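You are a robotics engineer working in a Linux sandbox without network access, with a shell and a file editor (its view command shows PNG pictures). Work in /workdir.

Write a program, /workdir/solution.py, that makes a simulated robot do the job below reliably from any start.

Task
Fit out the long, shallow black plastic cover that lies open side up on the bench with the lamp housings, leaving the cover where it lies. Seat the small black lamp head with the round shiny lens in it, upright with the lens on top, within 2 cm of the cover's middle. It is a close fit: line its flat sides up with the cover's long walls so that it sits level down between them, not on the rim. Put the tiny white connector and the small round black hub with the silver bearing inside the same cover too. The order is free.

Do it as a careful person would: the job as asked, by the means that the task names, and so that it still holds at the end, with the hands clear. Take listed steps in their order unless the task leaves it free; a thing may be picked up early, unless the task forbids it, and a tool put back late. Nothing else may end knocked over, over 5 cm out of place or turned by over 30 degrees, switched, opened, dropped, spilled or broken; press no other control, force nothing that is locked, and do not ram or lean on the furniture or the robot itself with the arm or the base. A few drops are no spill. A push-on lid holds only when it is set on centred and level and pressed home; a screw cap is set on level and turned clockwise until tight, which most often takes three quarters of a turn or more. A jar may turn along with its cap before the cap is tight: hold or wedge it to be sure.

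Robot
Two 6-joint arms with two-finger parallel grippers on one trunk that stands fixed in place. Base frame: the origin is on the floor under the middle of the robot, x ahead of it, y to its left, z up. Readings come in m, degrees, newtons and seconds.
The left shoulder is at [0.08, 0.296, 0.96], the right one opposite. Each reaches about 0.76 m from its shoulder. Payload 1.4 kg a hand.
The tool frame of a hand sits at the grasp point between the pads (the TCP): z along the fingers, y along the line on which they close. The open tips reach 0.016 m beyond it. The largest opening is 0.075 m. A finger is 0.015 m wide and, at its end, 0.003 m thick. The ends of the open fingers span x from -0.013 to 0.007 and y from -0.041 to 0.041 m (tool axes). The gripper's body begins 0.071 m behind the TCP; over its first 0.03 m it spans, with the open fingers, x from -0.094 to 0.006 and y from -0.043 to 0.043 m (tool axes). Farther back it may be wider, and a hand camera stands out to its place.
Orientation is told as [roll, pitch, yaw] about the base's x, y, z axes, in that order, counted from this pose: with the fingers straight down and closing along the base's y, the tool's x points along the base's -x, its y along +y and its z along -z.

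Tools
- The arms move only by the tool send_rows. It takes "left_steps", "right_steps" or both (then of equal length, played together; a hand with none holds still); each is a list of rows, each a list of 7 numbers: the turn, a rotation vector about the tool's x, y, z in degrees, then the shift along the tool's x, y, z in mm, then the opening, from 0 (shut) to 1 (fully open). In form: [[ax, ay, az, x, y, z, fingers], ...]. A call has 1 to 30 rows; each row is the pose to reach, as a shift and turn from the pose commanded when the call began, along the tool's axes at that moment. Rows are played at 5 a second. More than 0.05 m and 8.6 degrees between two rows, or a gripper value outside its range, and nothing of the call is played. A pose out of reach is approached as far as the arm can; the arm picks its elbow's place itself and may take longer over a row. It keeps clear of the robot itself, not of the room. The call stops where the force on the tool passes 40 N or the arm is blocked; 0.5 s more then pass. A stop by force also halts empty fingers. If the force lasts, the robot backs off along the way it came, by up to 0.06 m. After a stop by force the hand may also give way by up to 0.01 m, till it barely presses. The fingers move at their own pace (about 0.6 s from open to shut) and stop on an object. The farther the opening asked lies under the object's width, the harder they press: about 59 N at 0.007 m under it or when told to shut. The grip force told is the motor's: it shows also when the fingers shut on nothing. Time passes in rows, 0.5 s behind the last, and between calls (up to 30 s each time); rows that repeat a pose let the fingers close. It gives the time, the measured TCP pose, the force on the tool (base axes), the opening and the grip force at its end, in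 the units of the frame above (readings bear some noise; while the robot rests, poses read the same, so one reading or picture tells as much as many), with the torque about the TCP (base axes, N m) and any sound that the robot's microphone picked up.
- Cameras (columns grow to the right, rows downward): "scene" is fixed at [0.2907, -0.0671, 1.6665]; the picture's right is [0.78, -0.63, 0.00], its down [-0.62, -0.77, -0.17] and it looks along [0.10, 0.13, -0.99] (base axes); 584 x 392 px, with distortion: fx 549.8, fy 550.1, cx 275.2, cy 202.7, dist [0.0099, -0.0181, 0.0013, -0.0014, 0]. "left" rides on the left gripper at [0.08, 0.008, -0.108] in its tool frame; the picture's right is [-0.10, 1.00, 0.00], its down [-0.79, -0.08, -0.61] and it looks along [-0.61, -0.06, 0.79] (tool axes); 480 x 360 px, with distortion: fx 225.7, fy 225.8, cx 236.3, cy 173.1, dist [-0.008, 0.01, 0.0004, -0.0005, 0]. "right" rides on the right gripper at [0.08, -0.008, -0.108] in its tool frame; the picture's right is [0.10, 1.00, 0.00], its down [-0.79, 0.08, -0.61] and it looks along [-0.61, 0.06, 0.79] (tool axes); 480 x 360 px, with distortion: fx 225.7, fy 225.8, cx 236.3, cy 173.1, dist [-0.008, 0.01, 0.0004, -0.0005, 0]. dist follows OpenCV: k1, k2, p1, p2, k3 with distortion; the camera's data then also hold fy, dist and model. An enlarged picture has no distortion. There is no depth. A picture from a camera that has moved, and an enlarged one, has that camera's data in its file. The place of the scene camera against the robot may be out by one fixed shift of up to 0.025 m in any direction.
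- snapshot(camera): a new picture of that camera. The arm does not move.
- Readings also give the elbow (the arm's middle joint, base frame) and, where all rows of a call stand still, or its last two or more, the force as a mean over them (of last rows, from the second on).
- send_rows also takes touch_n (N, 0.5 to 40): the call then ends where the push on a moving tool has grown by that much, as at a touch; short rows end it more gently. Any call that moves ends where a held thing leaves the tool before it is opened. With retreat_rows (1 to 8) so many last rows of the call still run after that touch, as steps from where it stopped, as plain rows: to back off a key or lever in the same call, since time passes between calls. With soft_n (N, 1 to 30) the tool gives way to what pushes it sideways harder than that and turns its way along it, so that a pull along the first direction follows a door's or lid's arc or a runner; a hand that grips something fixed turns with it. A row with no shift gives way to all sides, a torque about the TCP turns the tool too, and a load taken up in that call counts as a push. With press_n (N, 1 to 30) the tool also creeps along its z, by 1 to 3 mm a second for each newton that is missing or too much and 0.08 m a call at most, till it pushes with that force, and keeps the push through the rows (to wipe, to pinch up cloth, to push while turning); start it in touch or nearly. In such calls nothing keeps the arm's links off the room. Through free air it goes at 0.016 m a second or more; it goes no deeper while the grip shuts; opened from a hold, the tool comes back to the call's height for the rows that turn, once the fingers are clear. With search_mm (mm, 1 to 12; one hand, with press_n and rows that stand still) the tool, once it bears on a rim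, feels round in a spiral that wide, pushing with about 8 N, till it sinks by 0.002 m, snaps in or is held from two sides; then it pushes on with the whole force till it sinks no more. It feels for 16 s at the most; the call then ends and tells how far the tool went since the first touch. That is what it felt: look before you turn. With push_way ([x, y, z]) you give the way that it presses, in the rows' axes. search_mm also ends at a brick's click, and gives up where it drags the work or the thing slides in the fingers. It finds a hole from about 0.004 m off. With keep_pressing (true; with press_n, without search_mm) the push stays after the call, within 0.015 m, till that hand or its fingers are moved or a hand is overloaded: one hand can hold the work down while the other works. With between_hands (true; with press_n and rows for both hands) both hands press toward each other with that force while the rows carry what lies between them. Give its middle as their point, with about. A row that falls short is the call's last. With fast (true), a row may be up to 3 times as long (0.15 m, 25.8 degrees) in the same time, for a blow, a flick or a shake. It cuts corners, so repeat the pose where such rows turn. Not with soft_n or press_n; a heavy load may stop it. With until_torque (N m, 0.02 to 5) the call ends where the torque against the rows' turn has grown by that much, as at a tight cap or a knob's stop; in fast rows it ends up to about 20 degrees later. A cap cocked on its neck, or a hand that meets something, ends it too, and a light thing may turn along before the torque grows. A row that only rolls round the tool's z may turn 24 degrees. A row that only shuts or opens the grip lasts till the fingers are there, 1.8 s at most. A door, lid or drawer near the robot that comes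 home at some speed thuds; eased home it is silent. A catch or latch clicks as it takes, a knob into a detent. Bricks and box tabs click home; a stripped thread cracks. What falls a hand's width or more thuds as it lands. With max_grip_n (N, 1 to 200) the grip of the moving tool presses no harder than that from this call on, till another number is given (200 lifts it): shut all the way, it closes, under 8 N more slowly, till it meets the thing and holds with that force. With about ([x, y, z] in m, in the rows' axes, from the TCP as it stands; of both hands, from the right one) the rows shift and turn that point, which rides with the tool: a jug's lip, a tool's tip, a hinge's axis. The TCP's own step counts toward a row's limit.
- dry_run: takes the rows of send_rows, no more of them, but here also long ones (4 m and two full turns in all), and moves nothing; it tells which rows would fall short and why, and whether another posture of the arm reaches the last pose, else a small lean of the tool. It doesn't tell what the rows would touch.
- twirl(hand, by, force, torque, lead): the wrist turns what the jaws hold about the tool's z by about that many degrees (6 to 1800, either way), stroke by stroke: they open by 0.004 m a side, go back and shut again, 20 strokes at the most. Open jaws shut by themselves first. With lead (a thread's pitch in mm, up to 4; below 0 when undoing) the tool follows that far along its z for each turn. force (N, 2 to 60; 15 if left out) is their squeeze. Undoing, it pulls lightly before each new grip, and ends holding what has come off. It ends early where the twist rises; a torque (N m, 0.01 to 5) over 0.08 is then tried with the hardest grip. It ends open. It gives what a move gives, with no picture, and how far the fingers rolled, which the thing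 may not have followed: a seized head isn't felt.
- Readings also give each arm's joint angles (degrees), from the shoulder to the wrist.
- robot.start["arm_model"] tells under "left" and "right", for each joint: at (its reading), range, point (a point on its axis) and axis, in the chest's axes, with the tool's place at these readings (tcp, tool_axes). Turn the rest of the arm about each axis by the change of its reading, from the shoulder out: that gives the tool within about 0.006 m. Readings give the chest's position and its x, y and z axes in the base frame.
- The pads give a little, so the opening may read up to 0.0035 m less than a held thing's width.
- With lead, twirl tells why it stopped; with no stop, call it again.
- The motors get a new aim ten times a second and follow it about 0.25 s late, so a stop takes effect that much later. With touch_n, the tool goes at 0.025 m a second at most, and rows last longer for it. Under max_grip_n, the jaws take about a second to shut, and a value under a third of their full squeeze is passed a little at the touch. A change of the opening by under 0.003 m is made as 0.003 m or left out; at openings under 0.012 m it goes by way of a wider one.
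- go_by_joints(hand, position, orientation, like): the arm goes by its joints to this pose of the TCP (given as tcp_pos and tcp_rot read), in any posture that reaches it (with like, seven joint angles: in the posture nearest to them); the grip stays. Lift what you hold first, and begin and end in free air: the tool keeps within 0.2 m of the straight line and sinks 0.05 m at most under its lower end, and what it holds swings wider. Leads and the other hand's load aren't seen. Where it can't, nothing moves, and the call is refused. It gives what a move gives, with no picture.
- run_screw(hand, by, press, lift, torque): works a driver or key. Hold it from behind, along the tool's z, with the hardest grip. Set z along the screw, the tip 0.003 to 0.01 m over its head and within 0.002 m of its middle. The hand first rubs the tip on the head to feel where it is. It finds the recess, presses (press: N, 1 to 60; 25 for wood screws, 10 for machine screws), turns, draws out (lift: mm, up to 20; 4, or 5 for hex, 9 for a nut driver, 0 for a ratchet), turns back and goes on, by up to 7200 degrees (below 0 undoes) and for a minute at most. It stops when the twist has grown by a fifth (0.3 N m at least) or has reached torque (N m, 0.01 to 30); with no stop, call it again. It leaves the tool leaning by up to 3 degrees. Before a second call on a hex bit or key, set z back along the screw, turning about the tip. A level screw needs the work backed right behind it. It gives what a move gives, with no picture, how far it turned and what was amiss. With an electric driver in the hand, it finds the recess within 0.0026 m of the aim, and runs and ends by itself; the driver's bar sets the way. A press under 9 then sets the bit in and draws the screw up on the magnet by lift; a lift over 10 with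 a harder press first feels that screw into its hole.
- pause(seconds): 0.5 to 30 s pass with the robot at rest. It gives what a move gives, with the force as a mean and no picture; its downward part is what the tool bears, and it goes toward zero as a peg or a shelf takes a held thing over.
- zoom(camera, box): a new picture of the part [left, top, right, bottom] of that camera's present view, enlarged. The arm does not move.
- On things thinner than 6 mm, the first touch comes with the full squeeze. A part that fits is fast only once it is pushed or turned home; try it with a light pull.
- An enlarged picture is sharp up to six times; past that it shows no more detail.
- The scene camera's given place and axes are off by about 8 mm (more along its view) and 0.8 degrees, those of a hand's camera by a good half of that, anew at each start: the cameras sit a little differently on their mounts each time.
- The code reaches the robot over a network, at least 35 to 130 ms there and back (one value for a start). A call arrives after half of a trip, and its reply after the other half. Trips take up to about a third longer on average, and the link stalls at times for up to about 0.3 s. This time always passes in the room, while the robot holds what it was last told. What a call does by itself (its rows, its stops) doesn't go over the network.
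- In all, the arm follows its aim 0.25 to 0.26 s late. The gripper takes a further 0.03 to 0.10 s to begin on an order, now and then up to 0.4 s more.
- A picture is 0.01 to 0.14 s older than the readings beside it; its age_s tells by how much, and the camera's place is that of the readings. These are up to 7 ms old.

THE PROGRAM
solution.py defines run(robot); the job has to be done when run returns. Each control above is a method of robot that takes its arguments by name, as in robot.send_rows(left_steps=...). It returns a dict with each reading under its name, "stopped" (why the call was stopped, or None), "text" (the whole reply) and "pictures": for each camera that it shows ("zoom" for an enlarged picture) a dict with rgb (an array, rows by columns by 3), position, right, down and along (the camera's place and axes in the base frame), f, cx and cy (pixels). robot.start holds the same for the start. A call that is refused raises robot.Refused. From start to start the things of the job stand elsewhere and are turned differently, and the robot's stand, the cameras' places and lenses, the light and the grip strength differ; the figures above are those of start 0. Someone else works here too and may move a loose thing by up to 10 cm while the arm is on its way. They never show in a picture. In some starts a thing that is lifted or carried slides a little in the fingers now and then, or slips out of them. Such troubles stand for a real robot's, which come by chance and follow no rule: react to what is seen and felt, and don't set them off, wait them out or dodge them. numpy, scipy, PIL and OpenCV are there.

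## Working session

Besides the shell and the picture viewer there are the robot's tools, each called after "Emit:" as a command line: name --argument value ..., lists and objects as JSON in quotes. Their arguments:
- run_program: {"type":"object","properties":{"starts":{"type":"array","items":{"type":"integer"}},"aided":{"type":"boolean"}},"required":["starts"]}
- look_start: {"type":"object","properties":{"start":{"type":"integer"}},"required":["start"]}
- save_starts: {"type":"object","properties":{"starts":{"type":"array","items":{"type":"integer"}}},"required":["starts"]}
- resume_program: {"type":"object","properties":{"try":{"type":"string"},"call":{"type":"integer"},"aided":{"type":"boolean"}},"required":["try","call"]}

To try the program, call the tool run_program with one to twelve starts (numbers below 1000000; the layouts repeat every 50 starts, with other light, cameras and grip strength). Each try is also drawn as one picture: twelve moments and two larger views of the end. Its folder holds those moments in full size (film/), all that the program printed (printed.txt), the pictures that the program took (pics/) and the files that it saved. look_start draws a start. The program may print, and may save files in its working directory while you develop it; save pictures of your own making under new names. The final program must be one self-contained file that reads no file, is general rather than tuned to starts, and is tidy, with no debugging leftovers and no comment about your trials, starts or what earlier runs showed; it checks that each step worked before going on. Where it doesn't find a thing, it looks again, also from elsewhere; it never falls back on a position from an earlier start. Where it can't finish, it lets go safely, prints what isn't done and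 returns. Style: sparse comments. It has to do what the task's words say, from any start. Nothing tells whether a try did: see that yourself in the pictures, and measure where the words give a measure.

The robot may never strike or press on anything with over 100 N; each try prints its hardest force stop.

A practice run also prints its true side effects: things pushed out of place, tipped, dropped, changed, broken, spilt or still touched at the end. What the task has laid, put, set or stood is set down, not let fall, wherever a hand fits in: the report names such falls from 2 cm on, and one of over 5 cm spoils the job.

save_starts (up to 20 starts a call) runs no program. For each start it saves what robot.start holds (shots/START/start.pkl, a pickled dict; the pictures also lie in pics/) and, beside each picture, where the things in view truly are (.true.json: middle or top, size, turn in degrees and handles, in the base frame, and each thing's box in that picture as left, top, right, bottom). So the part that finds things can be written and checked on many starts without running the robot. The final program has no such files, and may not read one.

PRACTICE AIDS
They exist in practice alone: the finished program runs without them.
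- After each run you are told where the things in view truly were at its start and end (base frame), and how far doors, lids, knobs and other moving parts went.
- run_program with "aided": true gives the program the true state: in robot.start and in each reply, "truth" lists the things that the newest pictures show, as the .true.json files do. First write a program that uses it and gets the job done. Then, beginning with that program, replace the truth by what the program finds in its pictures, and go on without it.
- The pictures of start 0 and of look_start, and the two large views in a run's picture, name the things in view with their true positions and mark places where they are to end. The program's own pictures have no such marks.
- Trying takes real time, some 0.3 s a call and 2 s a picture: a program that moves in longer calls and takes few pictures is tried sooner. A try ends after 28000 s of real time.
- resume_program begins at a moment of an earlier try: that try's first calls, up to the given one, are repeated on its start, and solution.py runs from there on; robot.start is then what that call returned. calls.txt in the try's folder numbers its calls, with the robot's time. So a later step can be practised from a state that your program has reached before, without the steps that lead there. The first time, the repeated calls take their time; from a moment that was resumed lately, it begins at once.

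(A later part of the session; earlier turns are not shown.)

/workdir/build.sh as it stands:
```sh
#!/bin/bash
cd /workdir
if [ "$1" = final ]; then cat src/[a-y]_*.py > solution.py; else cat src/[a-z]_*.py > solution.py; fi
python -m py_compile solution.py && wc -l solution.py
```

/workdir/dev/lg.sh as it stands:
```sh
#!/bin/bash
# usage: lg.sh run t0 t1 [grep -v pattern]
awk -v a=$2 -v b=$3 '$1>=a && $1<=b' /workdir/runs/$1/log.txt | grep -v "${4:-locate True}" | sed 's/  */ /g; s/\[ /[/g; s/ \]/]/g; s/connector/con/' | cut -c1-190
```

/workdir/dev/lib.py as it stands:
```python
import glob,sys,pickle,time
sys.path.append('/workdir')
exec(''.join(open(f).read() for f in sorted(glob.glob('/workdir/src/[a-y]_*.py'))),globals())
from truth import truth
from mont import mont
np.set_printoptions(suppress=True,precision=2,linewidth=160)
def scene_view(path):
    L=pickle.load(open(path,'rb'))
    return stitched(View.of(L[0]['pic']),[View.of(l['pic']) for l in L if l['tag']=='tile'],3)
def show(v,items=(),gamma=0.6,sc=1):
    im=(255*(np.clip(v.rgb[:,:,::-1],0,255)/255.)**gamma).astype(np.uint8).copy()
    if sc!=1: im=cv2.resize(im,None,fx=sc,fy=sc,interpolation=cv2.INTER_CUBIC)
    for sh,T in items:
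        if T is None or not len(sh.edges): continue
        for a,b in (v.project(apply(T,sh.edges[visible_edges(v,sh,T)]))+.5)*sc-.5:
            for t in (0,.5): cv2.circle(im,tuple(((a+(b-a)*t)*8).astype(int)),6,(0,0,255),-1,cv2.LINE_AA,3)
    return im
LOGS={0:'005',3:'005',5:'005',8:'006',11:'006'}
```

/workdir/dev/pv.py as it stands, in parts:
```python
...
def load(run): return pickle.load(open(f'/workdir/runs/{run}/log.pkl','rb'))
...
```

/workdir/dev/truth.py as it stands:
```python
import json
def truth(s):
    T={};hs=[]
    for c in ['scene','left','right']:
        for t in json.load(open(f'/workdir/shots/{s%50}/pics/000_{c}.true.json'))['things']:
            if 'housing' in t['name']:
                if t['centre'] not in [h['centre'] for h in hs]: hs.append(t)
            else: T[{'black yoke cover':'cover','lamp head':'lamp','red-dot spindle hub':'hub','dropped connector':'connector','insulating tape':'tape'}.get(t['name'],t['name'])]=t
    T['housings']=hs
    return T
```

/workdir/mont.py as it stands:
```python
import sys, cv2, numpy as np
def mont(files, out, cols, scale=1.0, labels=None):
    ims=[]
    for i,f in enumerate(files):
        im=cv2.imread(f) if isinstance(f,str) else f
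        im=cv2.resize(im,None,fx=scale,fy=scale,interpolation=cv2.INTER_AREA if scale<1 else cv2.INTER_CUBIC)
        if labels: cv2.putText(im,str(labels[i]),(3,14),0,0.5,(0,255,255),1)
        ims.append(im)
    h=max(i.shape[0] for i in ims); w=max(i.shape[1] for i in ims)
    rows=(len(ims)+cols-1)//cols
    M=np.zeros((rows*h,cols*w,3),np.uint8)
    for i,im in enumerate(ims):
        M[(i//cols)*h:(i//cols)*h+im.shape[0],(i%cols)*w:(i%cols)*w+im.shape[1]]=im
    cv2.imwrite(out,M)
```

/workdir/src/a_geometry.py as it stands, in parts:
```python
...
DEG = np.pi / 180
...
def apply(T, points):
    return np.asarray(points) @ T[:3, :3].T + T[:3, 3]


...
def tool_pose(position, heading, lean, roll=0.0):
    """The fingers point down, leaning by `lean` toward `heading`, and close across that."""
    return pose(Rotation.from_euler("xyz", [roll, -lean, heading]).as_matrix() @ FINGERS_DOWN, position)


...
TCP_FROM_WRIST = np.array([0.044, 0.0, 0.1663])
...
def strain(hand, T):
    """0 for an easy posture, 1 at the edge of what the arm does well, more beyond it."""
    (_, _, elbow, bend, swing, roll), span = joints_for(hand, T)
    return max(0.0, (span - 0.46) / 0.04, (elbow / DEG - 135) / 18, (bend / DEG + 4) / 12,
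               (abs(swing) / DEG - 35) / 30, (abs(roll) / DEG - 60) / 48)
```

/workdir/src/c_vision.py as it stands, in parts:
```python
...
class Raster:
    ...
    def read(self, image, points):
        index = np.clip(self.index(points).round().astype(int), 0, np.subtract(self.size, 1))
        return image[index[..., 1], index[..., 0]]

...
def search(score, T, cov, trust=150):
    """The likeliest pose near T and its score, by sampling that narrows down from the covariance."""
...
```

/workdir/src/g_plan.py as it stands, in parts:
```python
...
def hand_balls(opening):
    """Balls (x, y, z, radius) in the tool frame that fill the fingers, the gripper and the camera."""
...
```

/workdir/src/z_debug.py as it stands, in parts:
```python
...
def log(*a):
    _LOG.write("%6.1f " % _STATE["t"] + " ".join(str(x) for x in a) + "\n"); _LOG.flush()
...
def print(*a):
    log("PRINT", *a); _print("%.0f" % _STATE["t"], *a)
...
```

```bash
cd /workdir && ./build.sh && cat > dev/body.py <<'EOF'
from lib import *
import json,re,collections
D=json.load(open('../runs/023_start0/body.json'))
xs=np.linspace(0.40,0.176,29)
print(collections.Counter(re.sub(r'[-\d.]+','N',re.search(r'\(row \d+: ([^;]*)',d[4]).group(1)) if 'short' in d[4] else d[4][:40] for d in D))
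for h,y,hd,ln,t in D:
    m=re.search(r"\(row (\d+): the arm would meet the robot's body; short by ([\d.]+)",t)
    if m and int(m.group(1))>2:
        x=xs[int(m.group(1))-2]+float(m.group(2))
        T=tool_pose((x,y,0.77),hd*DEG,ln*DEG)
        if strain(h,T)<1.3: print(y,hd,ln,'x %.3f'%x,'cam',(apply(T,[0.08,-0.008,-0.108])*1000).round(),'wrist',(apply(T,-TCP_FROM_WRIST)*1000).round(),'%.1f'%strain(h,T))
EOF
cd dev && python3 body.py
```

```text
1640 solution.py
Counter({"the arm would meet the robot's body": 151, 'joint N at its end (N is at the shoulder)': 25, "the arm can't take that pose from this posture": 11, 'every row is in reach': 3, 'joint N, N at its end (N is at the shoulder)': 2})
-0.2 -30 5 x 0.206 cam [ 125. -162.  871.] wrist [ 231. -215.  940.] 0.3
-0.2 -30 25 x 0.297 cam [ 191. -148.  834.] wrist [ 271. -185.  939.] 0.0
-0.2 -30 45 x 0.310 cam [ 191. -140.  790.] wrist [ 235. -157.  919.] 0.2
-0.2 -30 60 x 0.284 cam [ 164. -140.  755.] wrist [ 178. -139.  891.] 0.8
-0.2 0 5 x 0.202 cam [ 113. -208.  871.] wrist [ 231. -200.  940.] 0.2
-0.2 0 25 x 0.309 cam [ 191. -208.  834.] wrist [ 279. -200.  939.] 0.0
-0.2 0 45 x 0.322 cam [ 189. -208.  790.] wrist [ 236. -200.  919.] 0.8
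-0.2 25 5 x 0.202 cam [ 125. -245.  871.] wrist [ 229. -188.  940.] 0.2
-0.2 25 25 x 0.295 cam [ 191. -257.  834.] wrist [ 267. -213.  939.] 0.2
-0.2 25 45 x 0.308 cam [ 191. -263.  790.] wrist [ 230. -237.  919.] 1.1
-0.2 50 5 x 0.219 cam [ 168. -273.  871.] wrist [ 238. -178.  940.] 0.0
-0.2 50 25 x 0.257 cam [ 187. -296.  834.] wrist [ 237. -223.  939.] 0.6
-0.2 75 5 x 0.229 cam [ 214. -288.  871.] wrist [ 237. -172.  940.] 0.0
-0.2 75 25 x 0.234 cam [ 211. -316.  834.] wrist [ 226. -229.  939.] 0.6
-0.2 75 45 x 0.237 cam [ 210. -330.  790.] wrist [ 215. -284.  919.] 1.1
-0.2 75 60 x 0.241 cam [ 214. -331.  755.] wrist [ 209. -318.  891.] 1.1
-0.2 100 5 x 0.242 cam [ 265. -286.  871.] wrist [ 237. -171.  940.] 0.1
-0.2 100 25 x 0.237 cam [ 265. -315.  834.] wrist [ 242. -230.  939.] 0.4
-0.2 100 45 x 0.228 cam [ 259. -330.  790.] wrist [ 243. -285.  919.] 0.8
-0.12 -30 5 x 0.206 cam [125. -82. 871.] wrist [ 231. -135.  940.] 0.3
-0.12 -30 25 x 0.298 cam [192. -68. 834.] wrist [ 272. -105.  939.] 0.2
-0.12 -30 45 x 0.310 cam [191. -60. 790.] wrist [235. -77. 919.] 0.4
-0.12 -30 60 x 0.284 cam [164. -60. 755.] wrist [178. -59. 891.] 0.8
-0.12 0 5 x 0.179 cam [  90. -128.  871.] wrist [ 208. -120.  940.] 0.0
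-0.12 0 25 x 0.309 cam [ 191. -128.  834.] wrist [ 279. -120.  939.] 0.0
-0.12 0 45 x 0.322 cam [ 189. -128.  790.] wrist [ 236. -120.  919.] 0.1
-0.12 0 60 x 0.298 cam [ 164. -128.  755.] wrist [ 176. -120.  891.] 0.7
-0.12 25 5 x 0.202 cam [ 125. -165.  871.] wrist [ 229. -108.  940.] 0.0
-0.12 25 25 x 0.295 cam [ 191. -177.  834.] wrist [ 267. -133.  939.] 0.0
-0.12 25 45 x 0.308 cam [ 191. -183.  790.] wrist [ 230. -157.  919.] 0.6
-0.12 50 5 x 0.220 cam [ 169. -193.  871.] wrist [239. -98. 940.] 0.0
-0.12 50 25 x 0.257 cam [ 187. -216.  834.] wrist [ 237. -143.  939.] 0.1
-0.12 50 45 x 0.268 cam [ 189. -227.  790.] wrist [ 212. -186.  919.] 1.0
-0.12 75 5 x 0.229 cam [ 214. -208.  871.] wrist [237. -92. 940.] 0.0
-0.12 75 25 x 0.234 cam [ 211. -236.  834.] wrist [ 226. -149.  939.] 0.2
-0.12 75 45 x 0.237 cam [ 210. -250.  790.] wrist [ 215. -204.  919.] 1.0
-0.12 100 5 x 0.242 cam [ 265. -206.  871.] wrist [237. -91. 940.] 0.0
-0.12 100 25 x 0.237 cam [ 265. -235.  834.] wrist [ 242. -150.  939.] 0.0
-0.12 100 45 x 0.228 cam [ 259. -250.  790.] wrist [ 243. -205.  919.] 0.4
-0.12 100 60 x 0.225 cam [ 256. -250.  755.] wrist [ 246. -240.  891.] 0.8
-0.06 -30 5 x 0.206 cam [125. -22. 871.] wrist [231. -75. 940.] 0.5
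-0.06 -30 25 x 0.298 cam [192.  -8. 834.] wrist [272. -45. 939.] 0.4
-0.06 -30 45 x 0.310 cam [191.  -0. 790.] wrist [235. -17. 919.] 0.6
-0.06 -30 60 x 0.284 cam [164.  -0. 755.] wrist [178.   1. 891.] 1.0
-0.06 0 25 x 0.309 cam [191. -68. 834.] wrist [279. -60. 939.] 0.0
-0.06 0 45 x 0.322 cam [189. -68. 790.] wrist [236. -60. 919.] 0.0
-0.06 0 60 x 0.298 cam [164. -68. 755.] wrist [176. -60. 891.] 0.5
-0.06 25 5 x 0.202 cam [ 125. -105.  871.] wrist [229. -48. 940.] 0.0
-0.06 25 25 x 0.295 cam [ 191. -117.  834.] wrist [267. -73. 939.] 0.0
-0.06 25 45 x 0.309 cam [ 192. -123.  790.] wrist [231. -97. 919.] 0.0
-0.06 25 60 x 0.283 cam [ 165. -124.  755.] wrist [ 172. -112.  891.] 0.7
-0.06 50 5 x 0.220 cam [ 169. -133.  871.] wrist [239. -38. 940.] 0.0
-0.06 50 25 x 0.257 cam [ 187. -156.  834.] wrist [237. -83. 939.] 0.0
-0.06 50 45 x 0.268 cam [ 189. -167.  790.] wrist [ 212. -126.  919.] 0.5
-0.06 50 60 x 0.249 cam [ 169. -167.  755.] wrist [ 171. -153.  891.] 1.2
-0.06 75 5 x 0.229 cam [ 214. -148.  871.] wrist [237. -32. 940.] 0.0
-0.06 75 25 x 0.234 cam [ 211. -176.  834.] wrist [226. -89. 939.] 0.0
-0.06 75 45 x 0.237 cam [ 210. -190.  790.] wrist [ 215. -144.  919.] 0.6
-0.06 75 60 x 0.241 cam [ 214. -191.  755.] wrist [ 209. -178.  891.] 1.1
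-0.06 100 5 x 0.242 cam [ 265. -146.  871.] wrist [237. -31. 940.] 0.0
-0.06 100 25 x 0.237 cam [ 265. -175.  834.] wrist [242. -90. 939.] 0.0
-0.06 100 45 x 0.228 cam [ 259. -190.  790.] wrist [ 243. -145.  919.] 0.1
-0.06 100 60 x 0.225 cam [ 256. -190.  755.] wrist [ 246. -180.  891.] 0.6
0.0 -30 5 x 0.206 cam [125.  38. 871.] wrist [231. -15. 940.] 0.6
0.0 -30 25 x 0.297 cam [191.  52. 834.] wrist [271.  15. 939.] 0.5
0.0 -30 45 x 0.310 cam [191.  60. 790.] wrist [235.  43. 919.] 0.7
0.0 -30 60 x 0.284 cam [164.  60. 755.] wrist [178.  61. 891.] 1.1
0.0 0 25 x 0.308 cam [190.  -8. 834.] wrist [278.   0. 939.] 0.0
0.0 0 45 x 0.323 cam [190.  -8. 790.] wrist [237.   0. 919.] 0.1
0.0 0 60 x 0.298 cam [164.  -8. 755.] wrist [176.   0. 891.] 0.6
0.0 25 5 x 0.202 cam [125. -45. 871.] wrist [229.  12. 940.] 0.0
0.0 25 25 x 0.295 cam [191. -57. 834.] wrist [267. -13. 939.] 0.0
0.0 25 45 x 0.308 cam [191. -63. 790.] wrist [230. -37. 919.] 0.0
0.0 25 60 x 0.283 cam [165. -64. 755.] wrist [172. -52. 891.] 0.0
0.0 50 5 x 0.220 cam [169. -73. 871.] wrist [239.  22. 940.] 0.0
0.0 50 25 x 0.258 cam [188. -96. 834.] wrist [238. -23. 939.] 0.0
0.0 50 45 x 0.268 cam [ 189. -107.  790.] wrist [212. -66. 919.] 0.0
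0.0 50 60 x 0.249 cam [ 169. -107.  755.] wrist [171. -93. 891.] 0.6
0.0 75 5 x 0.229 cam [214. -88. 871.] wrist [237.  28. 940.] 0.0
0.0 75 25 x 0.234 cam [ 211. -116.  834.] wrist [226. -29. 939.] 0.0
0.0 75 45 x 0.237 cam [ 210. -130.  790.] wrist [215. -84. 919.] 0.0
0.0 75 60 x 0.241 cam [ 214. -131.  755.] wrist [ 209. -118.  891.] 0.6
0.0 100 5 x 0.242 cam [265. -86. 871.] wrist [237.  29. 940.] 0.0
0.0 100 25 x 0.237 cam [ 265. -115.  834.] wrist [242. -30. 939.] 0.0
0.0 100 45 x 0.228 cam [ 259. -130.  790.] wrist [243. -85. 919.] 0.0
0.0 100 60 x 0.225 cam [ 256. -130.  755.] wrist [ 246. -120.  891.] 0.4
0.05 -30 5 x 0.206 cam [125.  88. 871.] wrist [231.  35. 940.] 0.7
0.05 -30 25 x 0.298 cam [192. 102. 834.] wrist [272.  65. 939.] 0.6
0.05 -30 45 x 0.310 cam [191. 110. 790.] wrist [235.  93. 919.] 0.8
0.05 -30 60 x 0.284 cam [164. 110. 755.] wrist [178. 111. 891.] 1.2
0.05 0 25 x 0.308 cam [190.  42. 834.] wrist [278.  50. 939.] 0.0
0.05 0 45 x 0.323 cam [190.  42. 790.] wrist [237.  50. 919.] 0.1
0.05 0 60 x 0.298 cam [164.  42. 755.] wrist [176.  50. 891.] 0.7
0.05 25 5 x 0.203 cam [126.   5. 871.] wrist [230.  62. 940.] 0.0
0.05 25 25 x 0.295 cam [191.  -7. 834.] wrist [267.  37. 939.] 0.0
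0.05 25 45 x 0.308 cam [191. -13. 790.] wrist [230.  13. 919.] 0.0
0.05 25 60 x 0.284 cam [166. -14. 755.] wrist [173.  -2. 891.] 0.1
0.05 50 5 x 0.220 cam [169. -23. 871.] wrist [239.  72. 940.] 0.0
0.05 50 25 x 0.258 cam [188. -46. 834.] wrist [238.  27. 939.] 0.0
0.05 50 45 x 0.268 cam [189. -57. 790.] wrist [212. -16. 919.] 0.0
0.05 50 60 x 0.249 cam [169. -57. 755.] wrist [171. -43. 891.] 0.0
0.05 75 5 x 0.229 cam [214. -38. 871.] wrist [237.  78. 940.] 0.0
0.05 75 25 x 0.234 cam [211. -66. 834.] wrist [226.  21. 939.] 0.0
0.05 75 45 x 0.237 cam [210. -80. 790.] wrist [215. -34. 919.] 0.0
0.05 75 60 x 0.241 cam [214. -81. 755.] wrist [209. -68. 891.] 0.0
0.05 100 5 x 0.242 cam [265. -36. 871.] wrist [237.  79. 940.] 0.0
0.05 100 25 x 0.237 cam [265. -65. 834.] wrist [242.  20. 939.] 0.0
0.05 100 45 x 0.228 cam [259. -80. 790.] wrist [243. -35. 919.] 0.0
0.05 100 60 x 0.225 cam [256. -80. 755.] wrist [246. -70. 891.] 0.2
0.1 -30 25 x 0.298 cam [192. 152. 834.] wrist [272. 115. 939.] 0.7
0.1 -30 45 x 0.310 cam [191. 160. 790.] wrist [235. 143. 919.] 0.9
0.1 0 25 x 0.309 cam [191.  92. 834.] wrist [279. 100. 939.] 0.0
0.1 0 45 x 0.323 cam [190.  92. 790.] wrist [237. 100. 919.] 0.2
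0.1 0 60 x 0.298 cam [164.  92. 755.] wrist [176. 100. 891.] 0.7
0.1 25 25 x 0.295 cam [191.  43. 834.] wrist [267.  87. 939.] 0.0
0.1 25 45 x 0.308 cam [191.  37. 790.] wrist [230.  63. 919.] 0.0
0.1 25 60 x 0.284 cam [166.  36. 755.] wrist [173.  48. 891.] 0.1
0.1 50 25 x 0.258 cam [188.   4. 834.] wrist [238.  77. 939.] 0.0
0.1 50 45 x 0.268 cam [189.  -7. 790.] wrist [212.  34. 919.] 0.0
0.1 50 60 x 0.250 cam [170.  -7. 755.] wrist [172.   7. 891.] 0.0
0.1 75 25 x 0.233 cam [210. -16. 834.] wrist [225.  71. 939.] 0.0
0.1 75 45 x 0.237 cam [210. -30. 790.] wrist [215.  16. 919.] 0.0
0.1 75 60 x 0.241 cam [214. -31. 755.] wrist [209. -18. 891.] 0.0
0.1 100 25 x 0.237 cam [265. -15. 834.] wrist [242.  70. 939.] 0.0
0.1 100 45 x 0.228 cam [259. -30. 790.] wrist [243.  15. 919.] 0.0
0.1 100 60 x 0.224 cam [255. -30. 755.] wrist [245. -20. 891.] 0.1
0.15 0 45 x 0.322 cam [189. 142. 790.] wrist [236. 150. 919.] 0.2
0.15 0 60 x 0.299 cam [165. 142. 755.] wrist [177. 150. 891.] 0.7
0.15 25 25 x 0.296 cam [192.  93. 834.] wrist [268. 137. 939.] 0.0
0.15 25 45 x 0.308 cam [191.  87. 790.] wrist [230. 113. 919.] 0.0
0.15 25 60 x 0.284 cam [166.  86. 755.] wrist [173.  98. 891.] 0.2
0.15 50 25 x 0.258 cam [188.  54. 834.] wrist [238. 127. 939.] 0.0
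0.15 50 45 x 0.268 cam [189.  43. 790.] wrist [212.  84. 919.] 0.0
0.15 50 60 x 0.249 cam [169.  43. 755.] wrist [171.  57. 891.] 0.0
0.15 75 25 x 0.234 cam [211.  34. 834.] wrist [226. 121. 939.] 0.0
0.15 75 45 x 0.238 cam [211.  20. 790.] wrist [216.  66. 919.] 0.0
0.15 75 60 x 0.241 cam [214.  19. 755.] wrist [209.  32. 891.] 0.0
0.15 100 45 x 0.228 cam [259.  20. 790.] wrist [243.  65. 919.] 0.0
0.15 100 60 x 0.225 cam [256.  20. 755.] wrist [246.  30. 891.] 0.0
0.2 0 60 x 0.299 cam [165. 192. 755.] wrist [177. 200. 891.] 0.7
0.2 25 45 x 0.308 cam [191. 137. 790.] wrist [230. 163. 919.] 0.0
0.2 25 60 x 0.284 cam [166. 136. 755.] wrist [173. 148. 891.] 0.2
0.2 50 45 x 0.268 cam [189.  93. 790.] wrist [212. 134. 919.] 0.0
0.2 50 60 x 0.250 cam [170.  93. 755.] wrist [172. 107. 891.] 0.0
0.2 75 45 x 0.238 cam [211.  70. 790.] wrist [216. 116. 919.] 0.0
0.2 75 60 x 0.240 cam [213.  69. 755.] wrist [208.  82. 891.] 0.0
0.2 100 45 x 0.228 cam [259.  70. 790.] wrist [243. 115. 919.] 0.0
0.2 100 60 x 0.225 cam [256.  70. 755.] wrist [246.  80. 891.] 0.0
```

```bash
cd /workdir/dev && cat > body2.py <<'EOF'
from lib import *
import json,re,collections
D=json.load(open('../runs/023_start0/body.json'))
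xs=np.linspace(0.40,0.176,29);seen={}
B=hand_balls(0.075)
for h,y,hd,ln,t in D:
    m=re.search(r"\(row (\d+): the arm would meet the robot's body; short by ([\d.]+)",t)
    if m and int(m.group(1))>2 and y==0.0:
        x=xs[int(m.group(1))-2]+float(m.group(2))
        T=tool_pose((x,y,0.77),hd*DEG,ln*DEG)
        P=apply(T,B[:,:3]);o=[]
        for top in (0.82,0.83,0.84):
            g=np.hypot(np.maximum(P[:,0]-0.17,0),np.maximum(P[:,2]-top,0))-B[:,3];o.append('%.0f (%d)'%(g.min()*1000,g.argmin()))
        print(hd,ln,'x %.3f'%x,o)
import glob
xs=[]
for s in range(40):
    TR=truth(s);xs.append([round(TR[n]['centre'][0],2) for n in ('lamp','hub','connector','cover')])
print(np.sort(np.array(xs),0)[:8].T)
EOF
python3 body2.py
```

```text
-30 5 x 0.206 ['-0 (16)', '-0 (16)', '-0 (16)']
-30 25 x 0.297 ['6 (30)', '3 (30)', '3 (30)']
-30 45 x 0.310 ['3 (30)', '3 (30)', '3 (30)']
-30 60 x 0.284 ['-22 (30)', '-22 (30)', '-22 (30)']
0 25 x 0.308 ['2 (30)', '-2 (30)', '-2 (30)']
0 45 x 0.323 ['-2 (30)', '-2 (30)', '-2 (30)']
0 60 x 0.298 ['-22 (30)', '-22 (30)', '-22 (30)']
25 5 x 0.202 ['-0 (17)', '-1 (17)', '-1 (17)']
25 25 x 0.295 ['1 (30)', '-4 (30)', '-4 (30)']
25 45 x 0.308 ['-4 (30)', '-4 (30)', '-4 (30)']
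25 60 x 0.283 ['-22 (30)', '-22 (30)', '-22 (30)']
50 5 x 0.220 ['0 (17)', '0 (17)', '0 (17)']
50 25 x 0.258 ['-3 (30)', '-9 (30)', '-10 (30)']
50 45 x 0.268 ['-9 (30)', '-9 (30)', '-9 (30)']
50 60 x 0.249 ['-22 (30)', '-22 (30)', '-22 (24)']
75 5 x 0.229 ['-1 (17)', '-1 (17)', '-1 (17)']
75 25 x 0.234 ['-1 (17)', '-1 (17)', '-1 (17)']
75 45 x 0.237 ['-2 (17)', '-2 (17)', '-8 (24)']
75 60 x 0.241 ['-6 (24)', '-11 (24)', '-12 (24)']
100 5 x 0.242 ['2 (21)', '-0 (21)', '-0 (21)']
100 25 x 0.237 ['7 (19)', '4 (19)', '-0 (21)']
100 45 x 0.228 ['2 (17)', '-2 (19)', '-2 (19)']
100 60 x 0.225 ['-0 (19)', '-2 (19)', '-2 (19)']
[[0.3  0.31 0.31 0.31 0.31 0.32 0.33 0.33]
 [0.37 0.4  0.41 0.42 0.42 0.43 0.45 0.45]
 [0.26 0.27 0.32 0.32 0.33 0.33 0.33 0.34]
 [0.37 0.43 0.45 0.47 0.47 0.47 0.48 0.5 ]]
```

```bash
cd /workdir && dev/lg.sh 021_start9 135 190
```

```text
 139.3 move #105 l [345.8 208.9 270.] r[0. -25. -17.7] miss [-2. 0.4 -5.1] [0.2 0.9 0.6] open 75.0 F [-2.3, 1.1, -2.8]
 141.1 jaws 0.052000000000000005 0.0519 0.1
 143.7 move #108 l [425.6 183.5 128.5] r[-0. -35. -32.9] miss [0.2 -0.7 -0.1] [0.3 0.2 0.3] open 51.9 F [-0.7, -1.2, 1.2]
 143.7 fit #17 hub 0.79 [457.6 173.2 0.9] r[-0.1 -0.1 0.] moved [1.5 0.8 0.9] | true [455. 158.] yaw 56.0 tilt 0 z [0. 22.]
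 146.3 move #111 l [452.8 176.2 60.5] r[-0. -35. -32.9] miss [-2.4 0.1 -1.1] [-0.1 0.4 -0.1] open 51.9 F [-1.1, 1.0, 2.1]
 146.3 fit #18 hub 0.69 [458.3 173.1 -0.8] r[0.2 0.2 0.] moved [2.1 0.7 -0.8] | true [455. 158.] yaw 56.0 tilt 0 z [0. 22.]
 148.2 trim [2. -2.7 1.]
 148.2 fit #19 hub 0.69 [458.3 173.1 -0.9] r[0.2 0.2 0.] moved [2.2 0.7 -0.9] | true [455. 158.] yaw 56.0 tilt 0 z [0. 22.]
 150.2 move #117 l [454.2 175.6 28.5] r[-0. -35. -32.9] miss [-1. 0.5 -0.8] [-0.3 0.5 -0.3] open 51.9 F [-1.0, 0.0, 2.6]
 150.2 fit #20 hub 0.71 [457.9 173.7 -0.] r[0. 0. 0.] moved [1.8 1.3 -0.] | true [455. 158.] yaw 56.0 tilt 0 z [0. 22.]
 153.3 jaws 0 0.0265 26.2
 155.1 jaws 0.052000000000000005 0.0525 0.0
 155.1 PRINT the fingers get no sound grip on the hub
 157.1 move #122 l [443.7 179.1 98.1] r[-0. -35. -33.1] miss [3.4 -1.9 2.] [-0.1 -0.6 -0.1] open 52.5 F [4.2, -0.6, -0.6]
 162.5 move #123 l [272.1 512.1 270.] r[0. -25. 45.] miss [0.7 2.3 2.3] [0.6 -0.4 -0.4] open 52.5 F [1.9, 1.3, 2.0]
 163.3 mosaic #21
 163.3 fit #-1 cover 0.81 [539.1 -70.8 0.] r[0. 0. -93.2] moved [0. 0.1 0.] | true [534. -79.] yaw -93.0 tilt 0 z [0. 22.]
 163.3 fit #-1 lamp 0.61 [390.9 34. 0.] r[0. 0. -6.6] moved [-0. -0. 0.] | true [390. 23.] yaw -4.0 tilt 0 z [0. 56.]
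 163.3 fit #-1 hub 0.56 [452.2 175.7 0.] r[0. 0. 0.] moved [-5.7 2.1 0.] | true [449. 163.] yaw 54.0 tilt 0 z [0. 22.]
 163.3 fit #-1 con 0.78 [531.3 -21.1 5.2] r[0.4 -8.5 0.5] moved [-0. 0.1 0.1] | true [525. -31.] yaw 0.0 tilt 0 z [4. 10.] rel [-47.5 -11.5 7.]
 163.3 survey {'con': True, 'hub': False, 'lamp': False} rise 0.013213642063503617
 163.3 cover [539.1 -70.8 0.] r[0. 0. -93.2] [0. -0. 0.] r[0. 0. -0.] | true [534. -79.] yaw -93.0 tilt 0 z [0. 22.]
 163.3 lamp [390.9 34. 0.] r[0. 0. -6.6] [-96.4 -153.9 0.] r[0. 0. 86.6] | true [390. 23.] yaw -4.0 tilt 0 z [0. 56.]
 163.3 hub [452.2 175.7 0.] r[0. 0. 0.] [-241.3 -100.6 0.] r[0. 0. 93.2] | true [449. 163.] yaw 54.0 tilt 0 z [0. 22.]
 163.3 con [531.3 -21.1 5.2] r[0.4 -8.5 0.5] [-49.3 -10.6 5.2] r[0.4 -8.5 93.7] | true [525. -31.] yaw 0.0 tilt 0 z [4. 10.] rel [-47.5 -11.5 7.]
 163.3 option hub cover left 1.6 [-44. 9. 13.]
 163.3 PLAN hub left cost 1.6 [447.2 177.3 28.5] r[0. -35. -17.6] cover [-44. 9. 13.] height 0.038 via [0.5 0.1]
 173.0 move #135 l [346. 209.4 270.] r[0. -25. -17.6] miss [0.3 0.3 -2.1] [0.5 0.4 0.4] open 52.5 F [-2.7, 1.8, -1.9]
 174.6 jaws 0.052000000000000005 0.0525 0.1
 177.6 move #138 l [421. 185.6 128.5] r[0. -35. -17.6] miss [-1. -0.2 0.6] [0.3 0.1 0.2] open 52.5 F [-0.9, -0.9, 1.3]
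 177.6 fit #22 hub 0.78 [451. 177.9 0.5] r[0. -0.1 0.] moved [-1.1 2.2 0.5] | true [449. 163.] yaw 54.0 tilt 0 z [0. 22.]
 180.2 move #141 l [445.8 179.3 60.5] r[0. -35. -17.6] miss [-1.6 0.9 -1.1] [0.1 0.2 -0.] open 52.5 F [-4.5, 0.1, 2.0]
 180.2 fit #23 hub 0.75 [450.9 178.2 0.7] r[-0.1 -0.2 -0.] moved [-1.2 2.5 0.7] | true [449. 163.] yaw 54.0 tilt 0 z [0. 22.]
 182.5 move #144 l [445.8 179.7 28.5] r[0. -35. -17.6] miss [-1.1 -0.2 0.1] [-0.1 0.1 -0.1] open 52.5 F [0.1, -0.5, 2.3]
 182.5 fit #24 hub 0.74 [451. 178.1 -0.1] r[0. 0. 0.] moved [-1.1 2.4 -0.1] | true [449. 163.] yaw 54.0 tilt 0 z [0. 22.]
 185.4 jaws 0 0.0372 31.9
 185.4 fit #25 hub 0.73 [451.6 179.6 0.1] r[0.1 0.1 0.2] moved [-0.1 -0.1 0.] | true [449. 165.] yaw 57.0 tilt 0 z [0. 22.]
 185.4 fit #26 hub 0.75 [451.1 179.7 0.6] r[0.1 0.1 0.2] moved [-0.6 -0.1 0.5] | true [449. 165.] yaw 57.0 tilt 0 z [0. 22.]
 185.4 grip [9.8 -0. 25.9] in cover [-245.3 -101.3 0.1] r[0.1 0.1 93.4]
 187.7 STOPPED stopped in row 3 (left hand): the held thing left the tool; the commanded pose is now the measured one
 187.7 PRINT the left arm stopped: stopped in row 3 (left hand): the held thing left the tool; the commanded pose is now the measured one
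 188.9 move #151 l [443.4 182.2 64.9] r[-0. -34.5 -17.5] miss [-0.3 0.2 -0.5] [-0. -0.2 0.] open 28.8 F [-0.7, 0.6, -2.4]
 188.9 fit #27 hub 0.30 [448.7 179.2 39.2] r[0.1 0.3 0.1] moved [0.3 -0.8 1.9] | true [447. 165.] yaw 60.0 tilt 1 z [22. 45.]
 188.9 fit #28 hub 0.73 [448.6 179.6 24.4] r[0.1 0.3 0.1] moved [0.3 -0.4 -12.9] | true [447. 165.] yaw 60.0 tilt 1 z [22. 45.]
 188.9 grip [16.9 -0.3 36.8] in cover [-244.9 -104.4 24.4] r[0.1 0.3 93.3]
```

```bash
cd /workdir && cat > dev/hubgrip.py <<'EOF'
import re,glob,sys
import numpy as np
rows=[]
for f in sorted(glob.glob('/workdir/runs/0[12]*_start*/log.txt')):
    if f.split('/')[3]<'013': continue
    L=open(f).read().split('\n');name=None
    for i,l in enumerate(L):
        if 'PLAN' in l and 'NO PLAN' not in l: name=l.split()[2]
        if name=='hub' and re.search(r' jaws 0 ',l):
            mv=[x for x in L[max(0,i-12):i] if ' move ' in x][-1];ft=[x for x in L[max(0,i-12):i] if 'fit #' in x and ' hub ' in x][-1]
            n=[float(x) for x in re.findall(r'-?\d+\.?\d*',mv.split('move')[1])]
            m=re.search(r'yaw (-?[\d.]+)',ft)
            if not m: continue
            yaw=float(m.group(1))
            print(f.split('/')[3],mv.split()[3],'open %.1f'%(float(l.split()[3])*1000),'lean %.0f'%-n[5],'relyaw %.0f'%((yaw-n[6])%180),'missz %.1f'%n[9],'fit z',re.search(r'\[([^\]]*)\]',ft).group(1).split()[2])
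EOF
python3 dev/hubgrip.py; python3 -c "
import json,glob
for t in json.load(open(glob.glob('/workdir/shots/0/pics/*scene*.true.json')[0])) if isinstance(json.load(open(glob.glob('/workdir/shots/0/pics/*scene*.true.json')[0])),list) else json.load(open(glob.glob('/workdir/shots/0/pics/*scene*.true.json')[0])).values(): print(str(t)[:900])"
```

```text
016_start0 r open 29.7 lean 45 relyaw 124 missz 1.7 fit z -0.3
016_start2 r open 26.9 lean 45 relyaw 65 missz 0.9 fit z 0.6
016_start29 l open 29.0 lean 50 relyaw 13 missz 0.6 fit z -0.2
016_start3 l open 29.5 lean 35 relyaw 54 missz 2.0 fit z -0.1
016_start3 r open 30.4 lean 49 relyaw 12 missz -2.4 fit z 11.
016_start31 l open 29.1 lean 20 relyaw 78 missz 1.1 fit z 0.3
016_start31 r open 29.4 lean 50 relyaw 25 missz 0.5 fit z -0.8
016_start31 r open 29.4 lean 50 relyaw 115 missz 1.0 fit z 1.
016_start31 l open 29.1 lean 35 relyaw 78 missz 1.2 fit z 0.2
016_start31 l open 28.8 lean 35 relyaw 77 missz -0.4 fit z 0.1
016_start31 r open 29.4 lean 50 relyaw 24 missz -1.2 fit z -0.8
016_start31 r open 29.4 lean 50 relyaw 114 missz 1.4 fit z 0.3
016_start4 l open 29.3 lean 45 relyaw 69 missz 1.6 fit z -0.3
016_start8 r open 29.4 lean 30 relyaw 128 missz 2.5 fit z 0.4
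016_start8 r open 29.4 lean 30 relyaw 9 missz 0.2 fit z 0.2
016_start8 r open 37.6 lean 30 relyaw 9 missz -1.1 fit z 0.2
019_start0 l open 29.5 lean 50 relyaw 8 missz 1.6 fit z 0.
019_start4 l open 29.5 lean 45 relyaw 84 missz 0.1 fit z -0.7
020_start1 l open 29.5 lean 45 relyaw 175 missz 0.9 fit z -0.1
020_start13 l open 29.1 lean 25 relyaw 107 missz -0.2 fit z 0.1
020_start13 r open 29.5 lean 45 relyaw 174 missz 1.0 fit z -0.1
020_start15 l open 28.9 lean 50 relyaw 164 missz 1.3 fit z -0.4
020_start15 r open 29.6 lean 25 relyaw 157 missz 0.6 fit z 0.1
020_start16 l open 29.7 lean 40 relyaw 153 missz 0.3 fit z -0.3
020_start2 r open 29.6 lean 50 relyaw 65 missz 0.5 fit z 0.
020_start20 r open 29.7 lean 35 relyaw 150 missz 0.3 fit z 0.3
020_start29 l open 29.7 lean 40 relyaw 178 missz 0.6 fit z -0.3
020_start3 l open 29.3 lean 40 relyaw 39 missz -0.8 fit z -0.4
020_start31 l open 29.1 lean 40 relyaw 138 missz 2.6 fit z -0.1
020_start32 l open 29.7 lean 45 relyaw 149 missz -0.2 fit z -0.4
021_start10 r open 29.7 lean 45 relyaw 118 missz 0.6 fit z -0.2
021_start12 l open 29.3 lean 25 relyaw 81 missz 2.3 fit z -0.
021_start25 l open 29.2 lean 45 relyaw 73 missz -0.9 fit z -0.3
021_start31 l open 29.7 lean 50 relyaw 123 missz 0.5 fit z -0.
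021_start34 l open 29.3 lean 30 relyaw 130 missz 1.1 fit z 0.3
021_start34 l open 38.3 lean 28 relyaw 86 missz 1.8 fit z 3.6
021_start36 l open 29.3 lean 25 relyaw 165 missz 1.9 fit z -0.2
021_start37 l open 29.1 lean 50 relyaw 75 missz 0.6 fit z -0.5
021_start5 l open 29.2 lean 45 relyaw 20 missz 0.2 fit z -0.4
021_start6 l open 29.7 lean 40 relyaw 177 missz 0.4 fit z -0.1
021_start65 l open 29.0 lean 50 relyaw 14 missz 2.1 fit z -0.4
021_start7 l open 29.4 lean 40 relyaw 172 missz 0.4 fit z 0.1
021_start9 l open 26.5 lean 35 relyaw 89 missz -0.8 fit z -0.
021_start9 l open 37.2 lean 35 relyaw 72 missz 0.1 fit z -0.1
021_start9 l open 29.1 lean 35 relyaw 107 missz 0.3 fit z -0.3
0.0
[{'name': 'lamp head', 'centre': [0.399, 0.064, 0.778], 'size': [0.056, 0.056, 0.056], 'yaw': -99.0, 'tilt': 0, 'foot_top_z': [0.75, 0.806], 'box': [265, 167, 309, 214]}, {'name': 'black yoke cover', 'centre': [0.616, 0.008, 0.761], 'size': [0.2, 0.07, 0.022], 'yaw': 133.0, 'tilt': 0, 'foot_top_z': [0.75, 0.772], 'box': [347, 111, 468, 165]}, {'name': 'dropped connector', 'centre': [0.316, 0.04, 0.753], 'size': [0.018, 0.012, 0.006], 'yaw': 118.0, 'tilt': 0, 'foot_top_z': [0.75, 0.756], 'box': [251, 229, 265, 239]}, {'name': 'red-dot spindle hub', 'centre': [0.489, 0.156, 0.761], 'size': [0.04, 0.04, 0.022], 'yaw': 139.0, 'tilt': 0, 'foot_top_z': [0.75, 0.772], 'box': [282, 108, 305, 132]}, {'name': 'insulating tape', 'centre': [0.382, 0.184, 0.759], 'size': [0.062, 0.062, 0.019], 'yaw': 45.0, 'tilt': 0, 'foot_top_z': [0.75, 0.769], 'box': [216, 126, 254, 164]}, {'name': 'red-dot hub bea
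```

```bash
cd /workdir && cat dev/rel.py; python3 dev/rel.py runs/020_* runs/021_* | cut -c1-200
```

```text
import sys,re,numpy as np
for d in sys.argv[1:]:
  L=open(d+'/log.txt').read().split('\n')
  for i,l in enumerate(L):
    if 'LETGO lamp' in l and 'rel' in l:
        prev=[x for x in L[i-60:i] if (' lamp ' in x and 'rel' in x) or ' move #' in x or 'trim' in x]
        out=[];last=None
        for x in prev:
            if ' move #' in x: last='M'
            elif 'trim' in x: last='T'
            elif last:
                t=re.search(r'tilt (\d+) z \[\s*([\d.]+)',x);r=re.search(r'rel \[(.*)\]',x).group(1).split()
                out.append('%s y%4.1f t%s z%s'%(last,float(r[1]),t.group(1),t.group(2)[:-1]));last=None
        t=re.search(r'tilt (\d+)',l);r=re.search(r'rel \[(.*)\]',l).group(1).split()
        mv=[x for x in prev if ' move #' in x][-1]
        hd=float(re.search(r'r\[(.*?)\]',mv).group(1).split()[2]);cy=float(re.findall(r'cover .*?r\[(.*?)\]',[x for x in L[:i] if 'fit' in x and ' cover ' in x][-1])[0].split()[2])
        print(d[5:].ljust(12),' | '.join(out[-4:]),'=> y',r[1],'t',t.group(1),'along' if abs(np.cos(np.radians(hd-cy)))>.7 else 'across',re.search(r'F (.*)',mv).group(1))
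020_start1   M y-3.4 t4 z15 | T y 1.1 t5 z14 | M y 1.6 t6 z11 | T y 0.7 t6 z11 => y 4.8 t 4 along [-4.5, -2.7, 0.3]
020_start13  M y 1.9 t4 z16 | T y-1.6 t5 z14 | M y-1.0 t5 z11 | T y-1.6 t5 z11 => y -6. t 7 along [0.5, 0.1, -1.3]
020_start15  M y-1.8 t3 z17 | T y 1.6 t5 z11 | M y 0.0 t4 z11 | T y 1.4 t4 z11 => y 7.8 t 13 across [1.4, -2.3, -1.5]
020_start15  T y 0.5 t8 z14 | M y-0.1 t8 z12 | M y-0.2 t8 z12 | T y-0.2 t9 z12 => y 8.6 t 20 along [-1.9, -1.7, 2.9]
020_start15  M y-3.8 t4 z16 | T y 1.3 t5 z12 | M y 0.5 t5 z11 | T y 1.2 t5 z11 => y 4. t 3 along [-2.7, -1.8, 1.3]
020_start16  M y 3.0 t5 z14 | T y-0.1 t6 z11 | M y 1.8 t6 z10 | T y 0.8 t6 z10 => y -3.3 t 1 along [5.7, 1.5, -1.6]
020_start2   T y 2.2 t5 z12 | M y 1.2 t5 z12 | M y 1.2 t4 z11 | T y 2.2 t4 z11 => y 5.2 t 4 along [10.2, 1.8, -0.6]
020_start20  M y-2.8 t4 z14 | T y 0.7 t5 z12 | M y 0.7 t5 z11 | T y 0.7 t5 z11 => y 4.9 t 5 along [5.5, 1.4, 1.8]
020_start29  M y 2.1 t4 z15 | T y-0.8 t5 z12 | M y-0.2 t5 z11 | T y-0.9 t5 z11 => y -5.1 t 5 along [4.0, 1.6, 0.8]
020_start3   M y 2.3 t4 z16 | T y-2.2 t5 z13 | M y-1.5 t5 z11 | T y-0.6 t5 z11 => y -4.7 t 4 along [6.0, 1.2, 1.8]
020_start31  M y 2.4 t5 z13 | T y-0.6 t6 z11 | M y-0.6 t6 z11 | T y-1.3 t6 z11 => y -5.3 t 5 along [8.2, -6.0, -2.1]
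020_start32  T y 1.9 t4 z17 | M y-1.0 t3 z12 | M y-1.4 t3 z12 | T y-1.4 t3 z12 => y -5.6 t 7 along [-2.0, 0.6, 2.3]
021_start10  M y 0.9 t4 z12 | T y 0.9 t5 z12 | M y 1.9 t4 z11 | T y 1.9 t4 z11 => y 6. t 7 along [6.8, -4.3, -0.8]
021_start10  T y 1.9 t6 z11 | M y 2.0 t6 z11 | M y 2.0 t6 z11 | T y 1.9 t6 z11 => y 5.8 t 5 along [6.4, -2.2, -0.5]
021_start10  M y-0.7 t5 z12 | T y 2.4 t5 z12 | M y 1.6 t5 z11 | T y 1.6 t5 z11 => y 5.4 t 8 along [3.5, -2.0, -2.9]
021_start12  M y 1.2 t5 z14 | T y-1.0 t6 z12 | M y-0.4 t6 z11 | T y-0.7 t6 z11 => y -4.3 t 3 along [-3.5, 4.3, 0.7]
021_start25  M y 1.5 t5 z14 | T y-1.0 t5 z11 | M y-1.0 t5 z11 | T y-1.3 t5 z11 => y -4.1 t 2 along [-2.3, -1.9, 1.3]
021_start31  T y-1.1 t5 z14 | M y-0.3 t5 z13 | M y 0.4 t4 z11 | T y-0.6 t4 z11 => y -5.7 t 6 along [4.0, -3.0, 2.1]
021_start34  M y 1.4 t3 z17 | T y-2.8 t5 z14 | M y-1.4 t4 z11 | T y-1.4 t4 z11 => y -7.8 t 9 along [2.5, 2.4, 0.7]
021_start34  M y 0.7 t3 z15 | T y-3.5 t4 z15 | M y-1.4 t4 z12 | T y-1.4 t4 z12 => y -1.4 t 3 along [1.0, 0.4, 1.5]
021_start36  M y 2.1 t4 z14 | T y-1.6 t5 z12 | M y-1.4 t5 z11 | T y-1.4 t5 z11 => y -5.6 t 5 along [-2.6, -2.1, 2.4]
021_start37  M y-2.0 t3 z12 | T y 1.1 t4 z11 | M y 1.6 t4 z11 | T y 1.2 t4 z11 => y 5.7 t 4 along [-5.2, 3.2, 1.5]
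021_start5   T y 1.2 t5 z15 | M y 0.8 t4 z15 | M y 0.8 t4 z14 | T y 1.7 t4 z14 => y 6.6 t 11 along [6.9, 1.1, -0.4]
021_start5   T y 1.0 t7 z11 | M y 0.5 t7 z10 | M y 0.5 t6 z10 | T y 1.4 t7 z10 => y 5.9 t 4 along [9.0, 1.3, -0.2]
021_start6   M y 0.3 t4 z14 | T y-0.3 t5 z13 | M y-0.4 t5 z11 | T y-0.4 t5 z11 => y -5.3 t 7 along [-2.4, -3.3, 1.0]
021_start65  M y-1.5 t4 z11 | T y 1.3 t5 z11 | M y 0.4 t5 z11 | T y 0.4 t5 z11 => y 5.4 t 3 along [0.8, -0.7, 1.4]
021_start9   T y-0.5 t5 z11 | M y-0.4 t4 z11 | M y-0.5 t4 z11 | T y-0.5 t4 z12 => y -4.5 t 4 along [6.8, 0.4, 0.9]
```

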